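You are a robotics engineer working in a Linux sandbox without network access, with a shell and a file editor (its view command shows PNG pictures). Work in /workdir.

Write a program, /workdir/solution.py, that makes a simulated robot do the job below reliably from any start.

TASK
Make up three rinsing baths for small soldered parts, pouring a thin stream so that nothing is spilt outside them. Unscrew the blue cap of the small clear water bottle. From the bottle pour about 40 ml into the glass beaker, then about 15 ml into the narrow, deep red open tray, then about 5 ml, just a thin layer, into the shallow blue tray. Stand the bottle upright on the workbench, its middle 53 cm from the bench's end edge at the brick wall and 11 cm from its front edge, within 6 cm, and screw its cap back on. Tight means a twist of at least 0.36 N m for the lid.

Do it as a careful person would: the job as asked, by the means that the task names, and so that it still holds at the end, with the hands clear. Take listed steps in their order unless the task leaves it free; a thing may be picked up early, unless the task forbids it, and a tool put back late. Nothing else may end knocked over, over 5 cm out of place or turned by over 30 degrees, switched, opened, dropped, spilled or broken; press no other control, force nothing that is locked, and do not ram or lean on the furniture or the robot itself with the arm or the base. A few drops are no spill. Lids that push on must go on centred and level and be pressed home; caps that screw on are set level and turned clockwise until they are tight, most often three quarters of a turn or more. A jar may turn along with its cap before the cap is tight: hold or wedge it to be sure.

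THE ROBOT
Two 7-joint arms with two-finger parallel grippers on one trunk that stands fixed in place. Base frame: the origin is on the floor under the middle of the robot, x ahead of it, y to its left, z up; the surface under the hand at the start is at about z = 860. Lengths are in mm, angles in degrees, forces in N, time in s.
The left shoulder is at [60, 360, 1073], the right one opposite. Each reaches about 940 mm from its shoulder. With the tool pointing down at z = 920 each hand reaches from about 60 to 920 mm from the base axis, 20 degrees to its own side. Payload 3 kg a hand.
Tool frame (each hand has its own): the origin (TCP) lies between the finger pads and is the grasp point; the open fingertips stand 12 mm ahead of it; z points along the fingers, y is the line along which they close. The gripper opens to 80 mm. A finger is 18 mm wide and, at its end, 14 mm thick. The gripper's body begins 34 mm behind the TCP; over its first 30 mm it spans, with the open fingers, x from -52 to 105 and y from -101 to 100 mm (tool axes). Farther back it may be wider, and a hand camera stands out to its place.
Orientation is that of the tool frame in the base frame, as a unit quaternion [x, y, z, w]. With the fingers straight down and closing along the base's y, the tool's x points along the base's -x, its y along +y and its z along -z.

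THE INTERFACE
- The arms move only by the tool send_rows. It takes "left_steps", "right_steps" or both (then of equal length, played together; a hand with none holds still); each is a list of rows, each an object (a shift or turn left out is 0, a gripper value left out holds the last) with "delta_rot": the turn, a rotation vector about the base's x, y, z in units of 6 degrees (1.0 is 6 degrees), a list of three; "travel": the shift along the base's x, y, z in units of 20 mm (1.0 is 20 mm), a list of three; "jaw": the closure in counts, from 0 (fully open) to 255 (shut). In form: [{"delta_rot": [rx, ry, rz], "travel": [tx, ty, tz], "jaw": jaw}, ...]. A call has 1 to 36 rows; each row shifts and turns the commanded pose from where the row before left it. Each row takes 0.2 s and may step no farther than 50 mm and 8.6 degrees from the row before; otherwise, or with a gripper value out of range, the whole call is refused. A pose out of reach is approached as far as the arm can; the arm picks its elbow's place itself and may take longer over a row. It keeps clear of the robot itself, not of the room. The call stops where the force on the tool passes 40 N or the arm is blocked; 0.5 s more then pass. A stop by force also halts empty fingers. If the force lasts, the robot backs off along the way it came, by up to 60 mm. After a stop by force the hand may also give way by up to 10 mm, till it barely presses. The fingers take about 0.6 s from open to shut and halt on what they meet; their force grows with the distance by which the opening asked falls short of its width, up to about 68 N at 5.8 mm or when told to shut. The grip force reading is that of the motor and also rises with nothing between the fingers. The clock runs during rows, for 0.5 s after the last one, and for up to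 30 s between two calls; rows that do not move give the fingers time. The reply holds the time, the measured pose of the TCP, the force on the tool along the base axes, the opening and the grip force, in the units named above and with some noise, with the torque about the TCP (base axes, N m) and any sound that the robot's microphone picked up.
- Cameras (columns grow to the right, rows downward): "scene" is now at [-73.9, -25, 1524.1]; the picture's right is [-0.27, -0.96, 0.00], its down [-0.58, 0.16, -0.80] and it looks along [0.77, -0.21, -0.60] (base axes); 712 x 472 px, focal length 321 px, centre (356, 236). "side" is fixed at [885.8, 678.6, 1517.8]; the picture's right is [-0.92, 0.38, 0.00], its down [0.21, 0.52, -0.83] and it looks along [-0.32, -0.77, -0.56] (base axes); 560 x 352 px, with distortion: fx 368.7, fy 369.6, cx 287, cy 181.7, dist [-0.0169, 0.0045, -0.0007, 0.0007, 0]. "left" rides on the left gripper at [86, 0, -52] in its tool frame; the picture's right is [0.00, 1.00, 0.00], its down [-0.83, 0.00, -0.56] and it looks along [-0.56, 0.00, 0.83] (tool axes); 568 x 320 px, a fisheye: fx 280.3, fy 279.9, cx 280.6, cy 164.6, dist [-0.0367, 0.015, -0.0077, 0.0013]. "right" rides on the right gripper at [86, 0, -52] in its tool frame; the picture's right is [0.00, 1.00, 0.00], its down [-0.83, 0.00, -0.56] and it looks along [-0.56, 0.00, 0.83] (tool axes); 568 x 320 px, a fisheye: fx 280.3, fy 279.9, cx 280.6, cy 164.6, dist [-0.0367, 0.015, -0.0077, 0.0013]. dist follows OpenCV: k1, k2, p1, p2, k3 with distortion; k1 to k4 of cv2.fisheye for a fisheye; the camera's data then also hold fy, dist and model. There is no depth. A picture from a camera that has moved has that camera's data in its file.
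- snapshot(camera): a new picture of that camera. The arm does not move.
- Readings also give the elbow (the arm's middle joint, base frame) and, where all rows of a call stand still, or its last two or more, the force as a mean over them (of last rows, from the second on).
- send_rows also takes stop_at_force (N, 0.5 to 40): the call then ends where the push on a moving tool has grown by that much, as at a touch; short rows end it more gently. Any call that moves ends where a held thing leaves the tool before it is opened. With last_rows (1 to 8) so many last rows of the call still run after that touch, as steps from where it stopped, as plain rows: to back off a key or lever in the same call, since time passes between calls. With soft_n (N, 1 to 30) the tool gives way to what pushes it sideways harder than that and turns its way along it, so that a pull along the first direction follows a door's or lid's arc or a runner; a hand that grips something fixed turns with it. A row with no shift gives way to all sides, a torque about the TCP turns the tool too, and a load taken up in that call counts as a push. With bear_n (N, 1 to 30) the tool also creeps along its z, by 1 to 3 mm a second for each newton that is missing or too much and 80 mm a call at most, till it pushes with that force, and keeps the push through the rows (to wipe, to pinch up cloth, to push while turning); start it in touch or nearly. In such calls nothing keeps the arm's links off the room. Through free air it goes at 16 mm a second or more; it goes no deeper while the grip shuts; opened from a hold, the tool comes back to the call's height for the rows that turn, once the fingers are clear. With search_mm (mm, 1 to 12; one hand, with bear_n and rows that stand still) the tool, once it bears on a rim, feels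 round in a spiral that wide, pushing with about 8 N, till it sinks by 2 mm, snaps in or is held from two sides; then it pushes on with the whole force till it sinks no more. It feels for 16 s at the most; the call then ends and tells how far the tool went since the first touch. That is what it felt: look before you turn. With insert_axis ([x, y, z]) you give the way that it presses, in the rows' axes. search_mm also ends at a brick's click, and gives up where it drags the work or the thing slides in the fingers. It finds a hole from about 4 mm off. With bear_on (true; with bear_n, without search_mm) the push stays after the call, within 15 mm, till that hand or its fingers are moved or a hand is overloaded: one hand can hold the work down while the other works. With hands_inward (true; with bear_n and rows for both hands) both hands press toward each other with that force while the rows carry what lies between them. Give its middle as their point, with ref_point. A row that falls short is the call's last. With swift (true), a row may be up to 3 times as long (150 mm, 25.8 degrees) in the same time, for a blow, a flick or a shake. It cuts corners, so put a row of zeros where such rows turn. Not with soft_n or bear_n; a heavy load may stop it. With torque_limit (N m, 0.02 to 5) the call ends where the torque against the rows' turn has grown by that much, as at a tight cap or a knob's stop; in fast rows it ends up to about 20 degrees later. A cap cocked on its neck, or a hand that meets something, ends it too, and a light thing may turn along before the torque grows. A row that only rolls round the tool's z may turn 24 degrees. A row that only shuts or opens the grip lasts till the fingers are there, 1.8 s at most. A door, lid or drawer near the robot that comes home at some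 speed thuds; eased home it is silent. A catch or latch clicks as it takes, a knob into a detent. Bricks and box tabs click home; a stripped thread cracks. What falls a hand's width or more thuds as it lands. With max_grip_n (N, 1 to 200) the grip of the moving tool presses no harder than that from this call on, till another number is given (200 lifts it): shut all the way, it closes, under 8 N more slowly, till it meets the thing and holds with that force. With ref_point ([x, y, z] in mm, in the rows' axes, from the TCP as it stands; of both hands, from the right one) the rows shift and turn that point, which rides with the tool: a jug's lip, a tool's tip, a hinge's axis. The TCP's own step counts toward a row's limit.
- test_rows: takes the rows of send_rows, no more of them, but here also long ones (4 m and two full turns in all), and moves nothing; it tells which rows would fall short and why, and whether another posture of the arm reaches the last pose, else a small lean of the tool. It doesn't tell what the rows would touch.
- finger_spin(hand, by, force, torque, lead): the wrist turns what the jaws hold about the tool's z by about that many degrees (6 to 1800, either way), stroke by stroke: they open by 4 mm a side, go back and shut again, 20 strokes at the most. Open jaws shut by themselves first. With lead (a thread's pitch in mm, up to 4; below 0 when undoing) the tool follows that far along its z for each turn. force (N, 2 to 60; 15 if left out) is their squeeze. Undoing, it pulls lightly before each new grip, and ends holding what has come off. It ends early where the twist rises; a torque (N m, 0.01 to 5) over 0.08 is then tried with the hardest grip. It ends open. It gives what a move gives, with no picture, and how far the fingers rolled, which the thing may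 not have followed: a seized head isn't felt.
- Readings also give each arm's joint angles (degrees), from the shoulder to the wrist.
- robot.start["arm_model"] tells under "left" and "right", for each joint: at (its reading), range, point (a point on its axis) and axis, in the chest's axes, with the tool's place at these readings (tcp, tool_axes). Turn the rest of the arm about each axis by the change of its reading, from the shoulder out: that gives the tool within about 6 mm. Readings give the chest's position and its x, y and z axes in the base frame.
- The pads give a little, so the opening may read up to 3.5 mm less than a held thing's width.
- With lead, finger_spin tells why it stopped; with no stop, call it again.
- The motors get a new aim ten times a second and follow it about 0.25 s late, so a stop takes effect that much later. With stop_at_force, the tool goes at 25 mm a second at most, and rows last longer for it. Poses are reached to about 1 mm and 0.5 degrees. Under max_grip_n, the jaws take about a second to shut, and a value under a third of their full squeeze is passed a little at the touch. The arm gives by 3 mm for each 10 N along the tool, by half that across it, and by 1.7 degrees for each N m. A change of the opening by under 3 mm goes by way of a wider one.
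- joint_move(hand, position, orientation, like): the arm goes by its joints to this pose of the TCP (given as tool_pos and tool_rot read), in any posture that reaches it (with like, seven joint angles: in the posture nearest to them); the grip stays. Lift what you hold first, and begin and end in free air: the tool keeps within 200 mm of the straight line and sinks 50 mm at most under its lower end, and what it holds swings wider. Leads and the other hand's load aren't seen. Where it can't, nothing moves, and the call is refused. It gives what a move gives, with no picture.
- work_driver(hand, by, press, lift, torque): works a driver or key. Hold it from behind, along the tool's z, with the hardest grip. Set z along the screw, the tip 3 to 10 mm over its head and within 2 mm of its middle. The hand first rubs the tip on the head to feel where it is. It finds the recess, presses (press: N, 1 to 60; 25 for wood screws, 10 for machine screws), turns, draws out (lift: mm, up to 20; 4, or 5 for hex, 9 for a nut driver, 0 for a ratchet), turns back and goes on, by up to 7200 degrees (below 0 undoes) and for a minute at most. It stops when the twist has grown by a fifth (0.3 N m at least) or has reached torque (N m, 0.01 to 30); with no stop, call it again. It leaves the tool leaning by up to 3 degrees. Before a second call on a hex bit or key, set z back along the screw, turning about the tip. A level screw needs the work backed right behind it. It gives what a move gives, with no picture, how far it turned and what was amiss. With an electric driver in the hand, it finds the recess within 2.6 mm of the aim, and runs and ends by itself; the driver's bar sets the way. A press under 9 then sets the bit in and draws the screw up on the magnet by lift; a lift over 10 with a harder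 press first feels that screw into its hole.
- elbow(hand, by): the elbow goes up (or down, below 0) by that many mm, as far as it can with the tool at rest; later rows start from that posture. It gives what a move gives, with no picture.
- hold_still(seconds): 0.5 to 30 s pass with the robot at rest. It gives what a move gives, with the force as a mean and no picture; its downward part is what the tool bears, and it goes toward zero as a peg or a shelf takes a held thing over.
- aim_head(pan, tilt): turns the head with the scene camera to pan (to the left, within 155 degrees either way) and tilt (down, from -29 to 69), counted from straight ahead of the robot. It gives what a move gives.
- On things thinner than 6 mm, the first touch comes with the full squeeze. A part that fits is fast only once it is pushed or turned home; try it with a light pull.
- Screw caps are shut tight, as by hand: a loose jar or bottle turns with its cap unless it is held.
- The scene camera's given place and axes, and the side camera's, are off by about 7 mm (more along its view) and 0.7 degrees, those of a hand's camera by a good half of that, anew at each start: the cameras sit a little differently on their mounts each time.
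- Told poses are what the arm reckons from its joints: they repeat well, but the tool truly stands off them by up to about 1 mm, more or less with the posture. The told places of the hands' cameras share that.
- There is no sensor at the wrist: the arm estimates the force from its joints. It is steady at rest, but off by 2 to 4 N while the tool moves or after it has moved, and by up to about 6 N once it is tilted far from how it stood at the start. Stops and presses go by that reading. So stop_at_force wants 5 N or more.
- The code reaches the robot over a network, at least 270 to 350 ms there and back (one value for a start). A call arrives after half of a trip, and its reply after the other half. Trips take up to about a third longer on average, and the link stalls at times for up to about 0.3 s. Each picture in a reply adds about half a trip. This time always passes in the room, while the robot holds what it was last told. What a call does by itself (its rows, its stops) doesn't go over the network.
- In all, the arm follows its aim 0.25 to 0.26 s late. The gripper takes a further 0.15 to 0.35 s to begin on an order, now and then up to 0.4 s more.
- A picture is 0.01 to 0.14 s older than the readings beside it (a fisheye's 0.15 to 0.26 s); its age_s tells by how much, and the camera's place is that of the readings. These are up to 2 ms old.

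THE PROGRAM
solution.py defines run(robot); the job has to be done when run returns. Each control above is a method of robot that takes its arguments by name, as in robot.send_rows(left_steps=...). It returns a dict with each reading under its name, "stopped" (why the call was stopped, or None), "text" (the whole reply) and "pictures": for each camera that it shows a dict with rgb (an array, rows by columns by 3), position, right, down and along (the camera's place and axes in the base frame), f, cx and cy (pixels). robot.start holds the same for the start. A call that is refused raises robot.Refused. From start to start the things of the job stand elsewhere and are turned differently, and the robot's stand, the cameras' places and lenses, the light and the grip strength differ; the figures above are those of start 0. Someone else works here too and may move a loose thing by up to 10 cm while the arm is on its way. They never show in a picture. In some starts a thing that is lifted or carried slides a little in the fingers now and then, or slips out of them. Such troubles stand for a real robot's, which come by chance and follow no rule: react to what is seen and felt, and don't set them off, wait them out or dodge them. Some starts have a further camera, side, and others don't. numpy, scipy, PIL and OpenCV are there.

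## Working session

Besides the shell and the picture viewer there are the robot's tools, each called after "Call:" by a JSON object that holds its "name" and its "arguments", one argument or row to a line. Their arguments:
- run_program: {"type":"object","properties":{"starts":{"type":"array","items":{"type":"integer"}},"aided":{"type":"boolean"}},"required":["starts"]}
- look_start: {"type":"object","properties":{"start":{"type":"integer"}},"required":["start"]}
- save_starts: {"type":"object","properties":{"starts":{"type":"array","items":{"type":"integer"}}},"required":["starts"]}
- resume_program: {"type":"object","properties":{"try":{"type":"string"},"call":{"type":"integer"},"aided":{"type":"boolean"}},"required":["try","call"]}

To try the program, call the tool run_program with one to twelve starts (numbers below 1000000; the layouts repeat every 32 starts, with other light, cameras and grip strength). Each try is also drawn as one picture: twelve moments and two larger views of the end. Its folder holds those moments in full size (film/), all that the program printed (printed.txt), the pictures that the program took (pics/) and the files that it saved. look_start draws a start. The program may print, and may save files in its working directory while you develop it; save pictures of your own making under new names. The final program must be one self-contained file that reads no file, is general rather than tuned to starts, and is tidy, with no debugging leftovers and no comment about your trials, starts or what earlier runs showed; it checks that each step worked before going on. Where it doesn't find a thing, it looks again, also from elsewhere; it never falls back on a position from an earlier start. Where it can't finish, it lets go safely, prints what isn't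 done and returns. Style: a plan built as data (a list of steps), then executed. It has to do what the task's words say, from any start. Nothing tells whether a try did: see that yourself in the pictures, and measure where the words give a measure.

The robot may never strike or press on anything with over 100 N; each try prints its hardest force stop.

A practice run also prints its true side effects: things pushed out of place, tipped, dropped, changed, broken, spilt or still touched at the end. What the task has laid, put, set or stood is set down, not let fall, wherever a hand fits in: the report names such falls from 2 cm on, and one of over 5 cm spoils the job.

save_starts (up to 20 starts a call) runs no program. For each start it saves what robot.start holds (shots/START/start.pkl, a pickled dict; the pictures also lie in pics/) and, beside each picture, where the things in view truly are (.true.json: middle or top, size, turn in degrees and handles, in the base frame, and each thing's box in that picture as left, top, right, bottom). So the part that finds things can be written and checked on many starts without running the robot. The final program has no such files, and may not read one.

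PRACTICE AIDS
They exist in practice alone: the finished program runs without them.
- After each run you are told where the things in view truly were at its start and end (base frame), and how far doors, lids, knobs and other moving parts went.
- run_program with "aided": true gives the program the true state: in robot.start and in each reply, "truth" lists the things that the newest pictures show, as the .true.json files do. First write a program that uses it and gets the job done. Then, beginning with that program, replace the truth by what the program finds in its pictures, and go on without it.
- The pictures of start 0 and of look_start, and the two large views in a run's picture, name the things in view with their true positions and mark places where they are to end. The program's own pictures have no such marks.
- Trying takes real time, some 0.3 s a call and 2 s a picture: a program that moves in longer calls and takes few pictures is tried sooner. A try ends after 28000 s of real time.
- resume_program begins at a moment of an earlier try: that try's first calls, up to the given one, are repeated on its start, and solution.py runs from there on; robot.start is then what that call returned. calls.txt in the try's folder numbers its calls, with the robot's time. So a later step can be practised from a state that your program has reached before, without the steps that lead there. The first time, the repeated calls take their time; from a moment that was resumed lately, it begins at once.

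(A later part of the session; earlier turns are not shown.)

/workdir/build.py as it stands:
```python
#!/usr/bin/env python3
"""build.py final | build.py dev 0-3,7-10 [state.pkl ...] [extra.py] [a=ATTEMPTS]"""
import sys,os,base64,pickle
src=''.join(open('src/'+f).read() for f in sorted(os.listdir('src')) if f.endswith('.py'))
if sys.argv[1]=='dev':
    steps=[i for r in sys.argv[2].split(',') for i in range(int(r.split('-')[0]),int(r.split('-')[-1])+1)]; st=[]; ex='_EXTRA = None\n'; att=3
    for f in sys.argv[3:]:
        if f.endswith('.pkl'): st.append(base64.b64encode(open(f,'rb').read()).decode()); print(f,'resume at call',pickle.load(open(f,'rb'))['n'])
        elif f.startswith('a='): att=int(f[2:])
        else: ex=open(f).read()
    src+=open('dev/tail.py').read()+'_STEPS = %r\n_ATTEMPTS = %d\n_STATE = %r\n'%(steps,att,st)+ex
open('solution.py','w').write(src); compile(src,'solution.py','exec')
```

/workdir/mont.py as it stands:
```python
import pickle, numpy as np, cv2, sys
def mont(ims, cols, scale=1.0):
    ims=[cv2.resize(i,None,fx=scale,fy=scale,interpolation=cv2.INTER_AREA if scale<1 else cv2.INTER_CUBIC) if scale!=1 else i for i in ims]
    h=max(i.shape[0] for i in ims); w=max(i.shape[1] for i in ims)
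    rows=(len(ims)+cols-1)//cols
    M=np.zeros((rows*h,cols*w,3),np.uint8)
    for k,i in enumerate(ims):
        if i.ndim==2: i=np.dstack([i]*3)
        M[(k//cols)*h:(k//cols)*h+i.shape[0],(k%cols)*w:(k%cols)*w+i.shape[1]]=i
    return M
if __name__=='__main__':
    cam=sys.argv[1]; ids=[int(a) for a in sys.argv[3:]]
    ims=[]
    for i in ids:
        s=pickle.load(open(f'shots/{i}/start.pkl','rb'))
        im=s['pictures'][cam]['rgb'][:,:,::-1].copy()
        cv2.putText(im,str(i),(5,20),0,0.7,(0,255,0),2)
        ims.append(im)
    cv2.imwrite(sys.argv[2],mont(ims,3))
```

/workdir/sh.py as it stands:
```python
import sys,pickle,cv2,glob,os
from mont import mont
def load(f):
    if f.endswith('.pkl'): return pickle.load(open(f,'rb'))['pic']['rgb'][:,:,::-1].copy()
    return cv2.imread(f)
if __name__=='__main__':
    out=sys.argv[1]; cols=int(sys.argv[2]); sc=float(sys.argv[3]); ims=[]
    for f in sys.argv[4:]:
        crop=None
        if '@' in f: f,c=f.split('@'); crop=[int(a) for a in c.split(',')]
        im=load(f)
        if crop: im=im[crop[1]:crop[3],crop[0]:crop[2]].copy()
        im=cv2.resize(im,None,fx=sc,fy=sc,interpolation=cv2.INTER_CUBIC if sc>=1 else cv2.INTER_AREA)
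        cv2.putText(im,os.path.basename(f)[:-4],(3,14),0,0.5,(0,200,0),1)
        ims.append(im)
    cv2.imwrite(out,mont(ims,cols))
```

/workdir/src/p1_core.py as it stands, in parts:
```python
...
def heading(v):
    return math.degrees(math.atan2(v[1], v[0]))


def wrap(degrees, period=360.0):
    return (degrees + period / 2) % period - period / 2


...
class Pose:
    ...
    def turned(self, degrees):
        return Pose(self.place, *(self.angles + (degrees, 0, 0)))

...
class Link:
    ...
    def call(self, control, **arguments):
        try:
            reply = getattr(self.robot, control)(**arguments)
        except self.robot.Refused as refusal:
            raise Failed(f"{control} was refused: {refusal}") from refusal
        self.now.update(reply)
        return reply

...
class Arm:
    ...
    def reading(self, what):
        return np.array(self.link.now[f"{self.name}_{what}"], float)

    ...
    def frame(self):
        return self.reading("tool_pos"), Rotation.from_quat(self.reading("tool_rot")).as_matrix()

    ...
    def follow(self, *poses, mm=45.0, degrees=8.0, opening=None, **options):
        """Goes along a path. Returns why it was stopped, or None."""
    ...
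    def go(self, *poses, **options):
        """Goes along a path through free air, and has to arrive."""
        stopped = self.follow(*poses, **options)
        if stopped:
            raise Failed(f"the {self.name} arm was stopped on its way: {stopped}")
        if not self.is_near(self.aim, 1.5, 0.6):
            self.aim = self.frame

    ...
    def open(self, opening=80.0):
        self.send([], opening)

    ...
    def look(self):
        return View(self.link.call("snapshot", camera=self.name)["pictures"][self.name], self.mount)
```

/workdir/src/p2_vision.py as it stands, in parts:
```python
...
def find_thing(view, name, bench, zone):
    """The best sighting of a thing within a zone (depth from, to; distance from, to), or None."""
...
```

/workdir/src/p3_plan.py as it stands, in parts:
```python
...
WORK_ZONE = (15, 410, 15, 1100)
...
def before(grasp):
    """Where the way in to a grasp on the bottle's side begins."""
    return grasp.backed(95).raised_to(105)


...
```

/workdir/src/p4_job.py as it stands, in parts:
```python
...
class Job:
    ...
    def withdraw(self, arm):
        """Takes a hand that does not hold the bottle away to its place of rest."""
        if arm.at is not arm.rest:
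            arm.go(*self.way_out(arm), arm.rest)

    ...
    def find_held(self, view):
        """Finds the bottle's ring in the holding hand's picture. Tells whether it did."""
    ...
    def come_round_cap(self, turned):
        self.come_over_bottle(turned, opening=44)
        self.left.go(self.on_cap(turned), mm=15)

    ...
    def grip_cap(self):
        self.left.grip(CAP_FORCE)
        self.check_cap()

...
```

```bash
cd /workdir && sed -n '/STEP 8/,$p' runs/021_start23/log.txt | grep -v -E "tray|beaker" | sed -E 's/ J \[[^]]*\]//' | cut -c1-250 | awk '$1<=50 || $1>=70'; ls runs/021_start12/pics | grep left.png | tr '\n' ' '
```

```text
  43   98.6 STEP 8 set the cap on the bottle
  44  103.5 l 18  [716.6, 400.1, 925.3] F [-0.8, -0.3, -0.7] M [-0.11, -0.09, 0.16] w 59.5 0.1  
  45  103.5 snapshot left 
  45  103.5   find_thing ('cap', ([714.9, 401.0], 0, 0.8))
  46  106.7 l 6  [715.4, 401.0, 875.2] F [2.0, -1.2, -0.2] M [0.03, 0.17, 0.22] w 59.5 0.0  
  47  110.3 l 1 {'max_grip_n': 45.0} [715.4, 401.1, 875.4] F [1.9, -1.3, -0.3] M [0.02, 0.19, 0.23] w 28.6 39.3  
  48  110.3 snapshot left 
  49  113.2 l 7  [715.3, 401.4, 1060.2] F [0.4, -2.5, -0.9] M [0.24, 0.04, -0.02] w 22.6 0.1  [('heard', 'thud')]
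  50  115.5 hold_still  
  70  160.8 snapshot left 
  71  163.7 l 7  [713.8, 399.3, 1060.5] F [1.6, -0.8, -0.4] M [-0.06, 0.23, 0.09] w 28.6 38.9  
  72  166.8 l 11  [748.5, 78.2, 1056.1] F [0.7, -1.2, -1.8] M [0.0, 0.12, 0.03] w 28.6 38.6  
  73  166.8 snapshot left 
  73  166.8   find_ring ([751.7, 78.7, 991.3], [-1.25, -1.37, 63.54])
  73  166.8   find_neck ([751.7, 78.7], 0, 0.6)
  74  169.4 l 5  [752.0, 79.2, 1028.3] F [0.8, -0.6, -0.8] M [0.01, 0.07, 0.13] w 28.6 38.9  
  75  170.5 l 1  [752.1, 79.4, 1028.3] F [0.5, -0.8, -0.5] M [0.01, 0.03, 0.15] w 28.6 39.2  
  76  171.7 l 1  [751.2, 78.5, 1028.1] F [0.5, -0.2, -1.0] M [0.04, 0.05, 0.09] w 28.6 39.3  
  77  172.9 l 1  [752.0, 78.3, 1029.1] F [0.0, -0.6, -1.2] M [0.02, -0.04, -0.02] w 28.6 39.0  
  78  175.0 l 10 {'stop_at_force': 6.0} [752.0, 78.5, 1023.2] F [1.5, -1.7, -0.1] M [0.13, 0.12, 0.13] w 28.6 39.0 stopped in row 6 (left hand): the force on the tool changed by as much as was asked; the commanded pose now lies on the row's line, as 
  79  181.5 l 3 {'bear_n': 10, 'search_mm': 5} [752.0, 80.9, 1013.7] F [-0.5, -2.0, 0.3] M [0.07, -0.02, 0.13] w 28.6 38.7 stopped in row 3 (left hand): it sank and bears again, or is held from two sides; the commanded pose is now the measured one 
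  79  181.5 STEP 9 screw the cap tight
  80  187.3 l 25 {'torque_limit': 0.48, 'bear_n': 5} [751.7, 79.7, 1012.7] F [1.8, -4.1, 4.4] M [0.09, 0.23, 0.11] w 28.6 38.5  
  81  190.9 l 9 {'swift': True} [752.4, 80.9, 1009.3] F [0.4, -2.7, -0.5] M [0.19, -0.04, 0.11] w 42.5 0.1  
  82  192.5 l 1 {'max_grip_n': 45.0} [752.4, 81.0, 1009.4] F [0.1, -3.1, -0.6] M [0.24, -0.03, 0.08] w 28.8 42.3  
  83  198.5 l 25 {'torque_limit': 0.48, 'bear_n': 5} [751.8, 79.0, 1008.5] F [0.9, -3.5, 4.8] M [0.17, 0.13, 0.02] w 28.8 41.9  
  84  201.8 l 9 {'swift': True} [751.4, 79.1, 1005.1] F [1.7, -1.0, -0.2] M [0.01, 0.13, 0.02] w 41.8 0.1  
  85  204.6 l 1 {'max_grip_n': 45.0} [751.5, 79.5, 1004.9] F [1.6, -1.4, -0.6] M [0.05, 0.09, 0.03] w 28.8 36.9  
  86  210.8 l 25 {'torque_limit': 0.48, 'bear_n': 5} [751.3, 79.4, 1004.0] F [2.7, -0.8, 0.4] M [0.18, 0.35, 0.04] w 28.8 36.5 stopped in row 23 (left hand): the torque grew by the amount asked; the commanded pose is now the measured one 
  86  210.8 STEP 10 let go and clear the hands
  87  212.2 l 1  [751.3, 79.4, 1003.9] F [2.5, -1.4, 0.1] M [0.15, 0.32, 0.06] w 49.8 0.1  
  88  216.1 l 15  [430.2, 459.7, 1230.3] F [2.1, -0.8, -0.7] M [0.15, 0.18, 0.03] w 49.8 0.0  
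  89  217.6 r 1  [749.6, 78.9, 923.0] F [-1.3, 2.1, -1.6] M [0.03, 0.14, -0.53] w 80.0 0.0  
  90  220.4 r 10  [654.6, 76.4, 1074.8] F [2.2, 0.8, -2.1] M [-0.17, -0.06, -0.39] w 80.0 0.1  
  91  220.4 snapshot right 
  91  220.4   find_thing ('bottle', ([757.9, 82.8], 3, 1.4))
  92  226.1 r 19  [430.1, -460.8, 1230.4] F [1.4, 2.4, -1.7] M [-0.35, 0.19, -0.04] w 80.0 0.1  
000_left.png 002_left.png 005_left.png 055_left.png 059_left.png 065_left.png 069_left.png 076_left.png 096_left.png 103_left.png 107_left.png 
```

```bash
cd /workdir && grep -h "lies on the row" runs/021_start12/log.txt | head -1 | cut -c150-; sed -n '/STEP 1 /,/STEP 2/p' runs/021_start12/log.txt | grep find_ring; cat > dev/x2.py <<'E'
def _EXTRA(job):
    L, R = job.left, job.right
    job.come_round_cap(-10); job.grip_cap()
    def rd():
        r = job.link.call('hold_still', seconds=0.5)
        return r['left_moment'][2], r['right_moment'][2]
    h0 = heading(L.frame[1][:, 0]); b = rd()
    def step(d, **o):
        st = L.follow(L.at.turned(d), **({'degrees': 4} | o)); m = rd()
        return '%.0f:%.2f/%.2f%s' % (wrap(heading(L.frame[1][:, 0]) - h0), m[0] - b[0], m[1] - b[1], '*' if st else '')
    print('undo', [step(d) for d in (1, 1, 1, 1, 2, 2, 3, 3, 4, 6, 8, 8)])
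    print('back', [step(-d) for d in (8, 8, 6, 4, 3, 3, 2, 2, 2, 2, 2, 2, 2, 2)])
    print('undo', [step(d) for d in (1, 1, 1, 2, 3, 10, 20)])
    print('limit .48', step(-70, torque_limit=0.48), step(-20, torque_limit=0.48, degrees=1), step(-20, torque_limit=0.48, degrees=1), job.link.now.get('heard'))
    print('undo', [step(d) for d in (1, 1, 1, 2, 3)])
    print('limit .6', step(-40, torque_limit=0.6, degrees=2), job.link.now.get('heard'), L.opening, L.reading('grasp_force'))
    L.open(42); job.withdraw(L)
    print('ring', R.frame[0]); job.find_held(R.look()); print(job.ring)
    R.open(62); job.find_held(R.look()); print(job.ring)
    R.open(); job.find_held(R.look()); print(job.ring)
    R.go(before(R.at), mm=30); print(find_thing(R.look(), 'bottle', job.place.bench, WORK_ZONE))
E
python3 build.py dev 1 runs/021_start23/state2.pkl dev/x2.py
```

```text
.0, -26.0] stopped in row 7 (right hand): the force on the tool changed by as much as was asked; the commanded pose now lies on the row's line, as far along as the tool got 
  15   31.3   find_ring ([819.6, 68.0, 991.9], [69.08, 0.2, 9.95])
  18   36.0   find_ring ([819.8, 68.1, 991.7], [67.63, 0.26, -1.57])
  21   40.5   find_ring ([709.8, 29.7, 1143.9], [67.59, 0.3, -1.53])
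runs/021_start23/state2.pkl resume at call 23
```

Call:
{"name": "resume_program", "arguments": {
  "try": "021_start23",
  "call": 23
}}

```text
start 23: the program ran to its end; ended at 192 s after 97 calls; force stops 0; side effects: none; picture: runs/022_start23/film.png
truly, at the start (base frame, mm): water bottle middle [869.0, 7.0, 934.0], turned 81.0 degrees; lab beaker middle [946.0, -309.0, 907.0], turned 20.0 degrees; small red tray middle [905.0, 402.0, 870.0], turned -67.0 degrees; blue load tray middle [848.0, 163.0, 864.0], turned 119.0 degrees; workbench right end top [830.0, -120.0, 860.0], turned -90.0 degrees; vice jaw middle [595.0, -320.0, 930.0], slid to 0.0 (shut 0.0, open 80.0); vice screw bar middle [520.0, -320.0, 906.0], turned to 0.0 degrees (shut 0.0, open 200.0); lid middle [869.0, 7.0, 1003.0], turned 81.0 degrees
truly, at the end (base frame, mm): water bottle middle [751.0, 83.0, 934.0], turned 81.0 degrees; lab beaker middle [946.0, -309.0, 907.0], turned 20.0 degrees; small red tray middle [905.0, 402.0, 870.0], turned -67.0 degrees; blue load tray middle [848.0, 163.0, 864.0], turned 119.0 degrees; workbench right end top [830.0, -120.0, 860.0], turned -90.0 degrees; lid middle [751.0, 83.0, 1004.0], turned 90.0 degrees; brass wire coil middle [930.0, 144.0, 862.0], turned 130.0 degrees; copper wire coil middle [953.0, 182.0, 862.0], turned 90.0 degrees; cell tester middle [965.0, 5.0, 871.0], turned -90.0 degrees; test button middle [985.0, -22.0, 884.0], slid to -0.0 (shut 0.0, open 3.0); vice jaw middle [595.0, -320.0, 930.0], slid to 0.0 (shut 0.0, open 80.0); AA cell middle [1046.0, 38.0, 867.0], turned -6.0 degrees; parts scale tare button middle [929.0, -215.0, 879.0], slid to -0.0 (shut 0.0, open 2.0); AA cell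 middle [1050.0, 12.0, 867.0], turned -1.0 degrees; AA cell middle [1046.0, -14.0, 867.0], turned 4.0 degrees; AA cell middle [1050.0, -40.0, 867.0], turned 9.0 degrees
truly, parts that move: vice jaw slides from 0 (shut) to 80 (open) mm: 0 at the start, 0 to 0 on the way, 0 at the end; vice screw bar turns from 0 (shut) to 200 (open) degrees: 0 at the start, 0 to 0 on the way, 0 at the end; crane boom turns from 0 (shut) to 360 (open) degrees: -0 at the start, -0 to -0 on the way, -0 at the end; parts scale tare button slides from 0 (shut) to 2 (open) mm: -0 at the start, -0 to -0 on the way, -0 at the end; test button slides from 0 (shut) to 3 (open) mm: -0 at the start, -0 to -0 on the way, -0 at the end
undo ['0:-0.18/0.18', '1:-0.44/0.46', '2:-0.62/0.68', '3:-0.67/0.65', '5:-0.63/0.67', '7:-0.57/0.54', '10:-0.50/0.47', '13:-0.55/0.49', '17:-0.61/0.46', '23:-0.54/0.50', '31:-0.45/0.10', '40:-0.12/-0.19']
back ['32:0.31/-0.45', '25:0.42/-0.62', '19:0.60/-0.86', '15:0.58/-0.94', '12:0.62/-1.02', '9:0.70/-0.82', '7:0.81/-0.87', '5:0.85/-0.93', '3:0.83/-0.91', '1:0.85/-0.86', '-1:0.80/-0.82', '-3:0.80/-0.89', '-5:0.74/-0.79', '-7:0.58/-0.76']
undo ['-7:0.36/-0.47', '-6:0.15/-0.22', '-6:-0.08/0.15', '-4:-0.47/0.51', '-1:-0.58/0.49', '9:-0.28/0.33', '30:0.04/-0.11']
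limit .48 4:-0.07/0.15* 2:0.22/-0.16* -9:0.15/-0.19* None
undo ['-9:-0.15/0.07', '-8:-0.28/0.22', '-7:-0.51/0.41', '-5:-0.64/0.42', '-3:-0.48/0.39']
limit .6 -6:0.00/-0.12* None 28.6 35.6
ring [750.   80.1 922.8]
[71.10575675  1.87378866 -1.60131626]
[71.03097149 -0.73042384 -0.58944502]
[70.97811814 -0.6908578  -0.42055898]
None
```

```bash
cd /workdir && ls runs/022_start23/pics/*.png; sed -E 's/ J \[[^]]*\]//' runs/022_start23/log.txt | grep -v hold_still | cut -c1-190 | (head -6; echo; tail -26); python3 sh.py v/a.png 2 1.0 runs/021_start23/pics/022_right.png $(ls runs/022_start23/pics/*right.png | tail -4 | sed -n '1p;3p;4p')
```

```text
runs/022_start23/pics/141_right.png
runs/022_start23/pics/143_right.png
runs/022_start23/pics/145_right.png
runs/022_start23/pics/148_right.png
  24   50.8 l 16  [747.1, 81.0, 1055.4] F [2.1, -0.1, 0.2] M [-0.16, 0.41, 0.06] w 44.0 0.1  
  25   53.0 l 6  [747.0, 81.3, 1010.1] F [1.0, -0.5, 0.8] M [0.04, 0.04, 0.08] w 44.0 0.1  
  26   56.0 l 1 {'max_grip_n': 45.0} [747.1, 81.6, 1010.3] F [1.1, -0.3, 1.3] M [0.08, 0.03, 0.02] w 28.8 37.2  
  28   58.6 l 1  [747.1, 81.7, 1010.4] F [1.4, -0.5, 1.3] M [0.1, 0.07, -0.15] w 28.8 37.6  
  30   61.1 l 1  [747.0, 81.7, 1010.4] F [1.7, -0.4, 1.7] M [0.03, 0.12, -0.43] w 28.8 37.6  
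  32   63.7 l 1  [747.0, 81.7, 1010.4] F [1.2, -0.8, 1.7] M [0.11, 0.06, -0.59] w 28.8 37.2  
```

View /workdir/v/a.png

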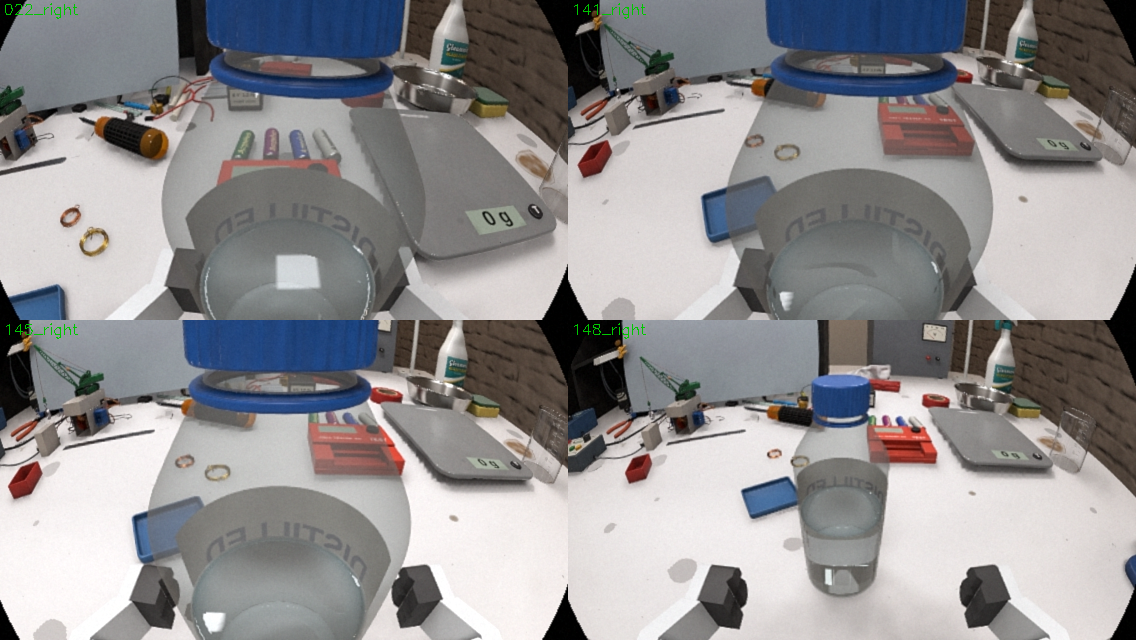

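```bash
cd /workdir && ls && wc -l src/*.py && cat src/p1_core.py
```

```text
build.py
dev
mont.py
pics
runs
sh.py
shots
solution.py
src
start0
summ.py
t1.py
v
  287 src/p1_core.py
  462 src/p2_vision.py
  207 src/p3_plan.py
  629 src/p4_job.py
 1585 total
import copy
import math
from collections import Counter, namedtuple
from functools import cached_property

import cv2
import numpy as np
from scipy import ndimage
from scipy.optimize import least_squares
from scipy.spatial.transform import Rotation, Slerp

# ---------------------------------------------------------------- geometry (mm, degrees)

BENCH_Z = 860.0
UP = np.array([0.0, 0.0, 1.0])
LEVEL = np.array([[0.0, 0, 1], [0, -1, 0], [1, 0, 0]])   # fingers ahead, camera on top


class Failed(Exception):
    """A step cannot be finished."""


def unit(v):
    v = np.asarray(v, float)
    return v / np.linalg.norm(v, axis=-1, keepdims=True)


def turn(axis, degrees):
    return Rotation.from_rotvec(unit(axis) * degrees, degrees=True).as_matrix()


def yaw(degrees):
    return turn(UP, degrees)


def pitch(degrees):
    return turn([0, 1, 0], degrees)


def heading(v):
    return math.degrees(math.atan2(v[1], v[0]))


def wrap(degrees, period=360.0):
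    return (degrees + period / 2) % period - period / 2


def on_bench(xy, height=0.0):
    return np.array([xy[0], xy[1], BENCH_Z + height])


def rotation_between(a, b):
    return Rotation.from_matrix(b @ a.T).as_rotvec(degrees=True)


def circle(radius, z=0.0, n=48):
    a = np.linspace(0, 2 * np.pi, n, endpoint=False)
    return np.stack([radius * np.cos(a), radius * np.sin(a), np.full(n, float(z))], -1)


def drum(radius, bottom, top, n=48):
    return np.vstack([circle(radius, bottom, n), circle(radius, top, n)])


def grid(*axes):
    return np.stack(np.meshgrid(*axes, indexing="ij"), -1)


class Pose:
    """Where the tool is and how it is turned: by heading, tilt and roll from LEVEL.

    Tilt 90 points the fingers down. The heading is not wrapped, so it also tells which way
    round the wrist has to go."""

    def __init__(self, place, heading, tilt, roll=0.0):
        self.place = np.asarray(place, float)
        self.angles = np.array([heading, tilt, roll], float)

    @cached_property
    def rot(self):
        return Rotation.from_euler("ZYZ", self.angles, degrees=True).as_matrix() @ LEVEL

    @property
    def height(self):
        return self.place[2] - BENCH_Z

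    def shifted(self, by):
        return Pose(self.place + by, *self.angles)

    def backed(self, mm):
        return self.shifted(-mm * self.rot[:, 2])

    def at_height(self, height):
        return Pose(on_bench(self.place, height), *self.angles)

    def raised_to(self, height):
        return self.at_height(max(height, self.height))

    def turned(self, degrees):
        return Pose(self.place, *(self.angles + (degrees, 0, 0)))

    def carry(self, points):
        """Points of the tool frame in the base frame."""
        return self.place + points @ self.rot.T

    def steps_to(self, other, degrees, mm=np.inf):
        count = math.ceil(max(np.abs(other.angles - self.angles).max() / degrees,
                              np.linalg.norm(other.place - self.place) / mm, 1e-6))
        return [Pose(self.place + s * (other.place - self.place),
                     *(self.angles + s * (other.angles - self.angles)))
                for s in np.arange(1, count + 1) / count]


def in_steps(poses, degrees, mm=np.inf):
    """The poses after the first, with more of them where they are far apart."""
    return [step for a, b in zip(poses, poses[1:]) for step in a.steps_to(b, degrees, mm)]


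def resample(frames, mm, degrees):
    """Frames (place, rot) along a path, at most mm and degrees apart, in pieces of one call each."""
    places = np.array([place for place, _ in frames], float)
    turns = Rotation.from_matrix([rot for _, rot in frames])
    steps = np.maximum(np.linalg.norm(np.diff(places, axis=0), axis=1) / mm,
                       np.degrees((turns[1:] * turns[:-1].inv()).magnitude()) / degrees)
    along = np.r_[0.0, np.cumsum(steps + 1e-6)]
    between = Slerp(along, turns)
    count = math.ceil(along[-1] / 32)
    length = along[-1] / count
    rows = np.arange(math.ceil(length) + (2 if length > 1 else 0))
    speed = np.minimum(1.0, np.minimum(rows + 1, len(rows) - rows) / 3)
    pieces = []
    for k in range(count):
        s = np.minimum((k + np.cumsum(speed) / speed.sum()) * length, along[-1])
        xyz = np.stack([np.interp(s, along, c) for c in places.T], -1)
        pieces.append(list(zip(xyz, between(s).as_matrix())))
    return pieces


# ---------------------------------------------------------------- the robot

class Link:
    """The robot's controls, and the newest value of each reading."""

    def __init__(self, robot):
        self.robot = robot
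        self.now = dict(robot.start)

    def call(self, control, **arguments):
        try:
            reply = getattr(self.robot, control)(**arguments)
        except self.robot.Refused as refusal:
            raise Failed(f"{control} was refused: {refusal}") from refusal
        self.now.update(reply)
        return reply

    def wait(self, seconds):
        self.call("hold_still", seconds=seconds)


class Arm:
    """One arm: its readings, its moves and its camera."""

    def __init__(self, link, name):
        self.link, self.name = link, name
        self.side = 1 if name == "left" else -1
        self.shoulder = np.array(link.now["chest position"]) + link.now["arm_model"][name]["point"][0]
        self.rest = Pose((430, 460 * self.side, 1230), 90 * self.side, 90)
        self.aim = self.frame                                  # what the rows start from
        self.at = Pose(self.aim[0], 180 * self.side, 90)       # what the plans start from
        self.mount = np.zeros(4)

    def reading(self, what):
        return np.array(self.link.now[f"{self.name}_{what}"], float)

    @property
    def frame(self):
        return self.reading("tool_pos"), Rotation.from_quat(self.reading("tool_rot")).as_matrix()

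    @property
    def height(self):
        return self.frame[0][2] - BENCH_Z

    @property
    def tilt(self):
        return math.degrees(math.acos(np.clip(self.frame[1][2, 0], -1, 1)))

    @property
    def opening(self):
        return float(self.reading("grip_width"))

    def holds(self, width):
        return abs(self.opening - width) < 3

    def bearing(self, point):
        return heading(np.asarray(point)[:2] - self.shoulder[:2])

    def slack(self, pose):
        """About how many mm of reach the arm has left in this pose."""
        wrist = pose.backed(210).place - self.shoulder
        return 715 + 90 * np.linalg.norm(np.cross(unit(wrist), pose.rot[:, 2])) - np.linalg.norm(wrist)

    def route(self, poses, degrees):
        """The way through these poses in small steps, drawn in wherever it would swing out of reach."""
        steps = []
        for start, end in zip((self.at,) + poses, poses):
            wanted = min(25, self.slack(start), self.slack(end))
            for step in start.steps_to(end, degrees):
                inward = -yaw(self.bearing(step.place))[:, 0]
                steps.append(step.shifted(1.1 * max(wanted - self.slack(step), 0) * inward))
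        return steps

    def rows(self, frames):
        return [{"travel": ((b[0] - a[0]) / 20).tolist(),
                 "delta_rot": (rotation_between(a[1], b[1]) / 6).tolist()}
                for a, b in zip([self.aim] + frames, frames)]

    def can_follow(self, *poses):
        rows = self.rows([(p.place, p.rot) for p in self.route(poses, 20)])
        reply = self.link.call("test_rows", **{f"{self.name}_steps": rows})
        return not any("fall short" in key for key in reply)

    def send(self, frames, opening=None, **options):
        """One call through these frames, the jaws going first. Returns why it stopped, or None."""
        rows = self.rows(frames)
        if opening is not None:
            rows.insert(0, {"jaw": int(round(255 * (1 - opening / 80)))})
        stopped = self.link.call("send_rows", **{f"{self.name}_steps": rows}, **options)["stopped"]
        if stopped or "bear_n" in options:
            self.aim = self.frame
        elif frames:
            self.aim = frames[-1]
            if not self.is_near(self.aim, 12, 5):
                self.aim, stopped = self.frame, "it fell short"
        return stopped

    def follow(self, *poses, mm=45.0, degrees=8.0, opening=None, **options):
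        """Goes along a path. Returns why it was stopped, or None."""
        path = self.route(poses, 5)
        for piece in resample([self.aim] + [(p.place, p.rot) for p in path], mm, degrees):
            stopped = self.send(piece, opening, **options)
            opening = None
            if stopped:
                self.take_stock(*path)
                return stopped
        self.at = poses[-1]
        return None

    def take_stock(self, *path):
        """Goes on from where the tool has got to."""
        place, rot = self.aim = self.frame
        nearest = min((self.at,) + path, key=lambda p: np.linalg.norm(p.rot - rot))
        self.at = Pose(place, *nearest.angles).turned(rotation_between(nearest.rot, rot)[2])

    def is_near(self, frame, mm, degrees):
        place, rot = self.frame
        return np.linalg.norm(place - frame[0]) < mm and np.linalg.norm(rotation_between(rot, frame[1])) < degrees

    def go(self, *poses, **options):
        """Goes along a path through free air, and has to arrive."""
        stopped = self.follow(*poses, **options)
        if stopped:
            raise Failed(f"the {self.name} arm was stopped on its way: {stopped}")
        if not self.is_near(self.aim, 1.5, 0.6):
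            self.aim = self.frame

    def settle(self, pose, mm=1.0, degrees=0.5):
        """Comes closely to a pose that is near."""
        self.at = pose
        for _ in range(3):
            if self.is_near((pose.place, pose.rot), mm, degrees):
                return
            self.aim = self.frame
            self.go(pose, mm=8, degrees=3)

    def lower(self, mm, force=6.0):
        """Goes down till something bears, by so many mm at most. Tells whether it did."""
        return bool(self.follow(self.at.shifted(-mm * UP), mm=3, stop_at_force=force))

    def open(self, opening=80.0):
        self.send([], opening)

    def grip(self, force):
        self.send([], 0.0, max_grip_n=force)
        return self.opening

    def look(self):
        return View(self.link.call("snapshot", camera=self.name)["pictures"][self.name], self.mount)
```

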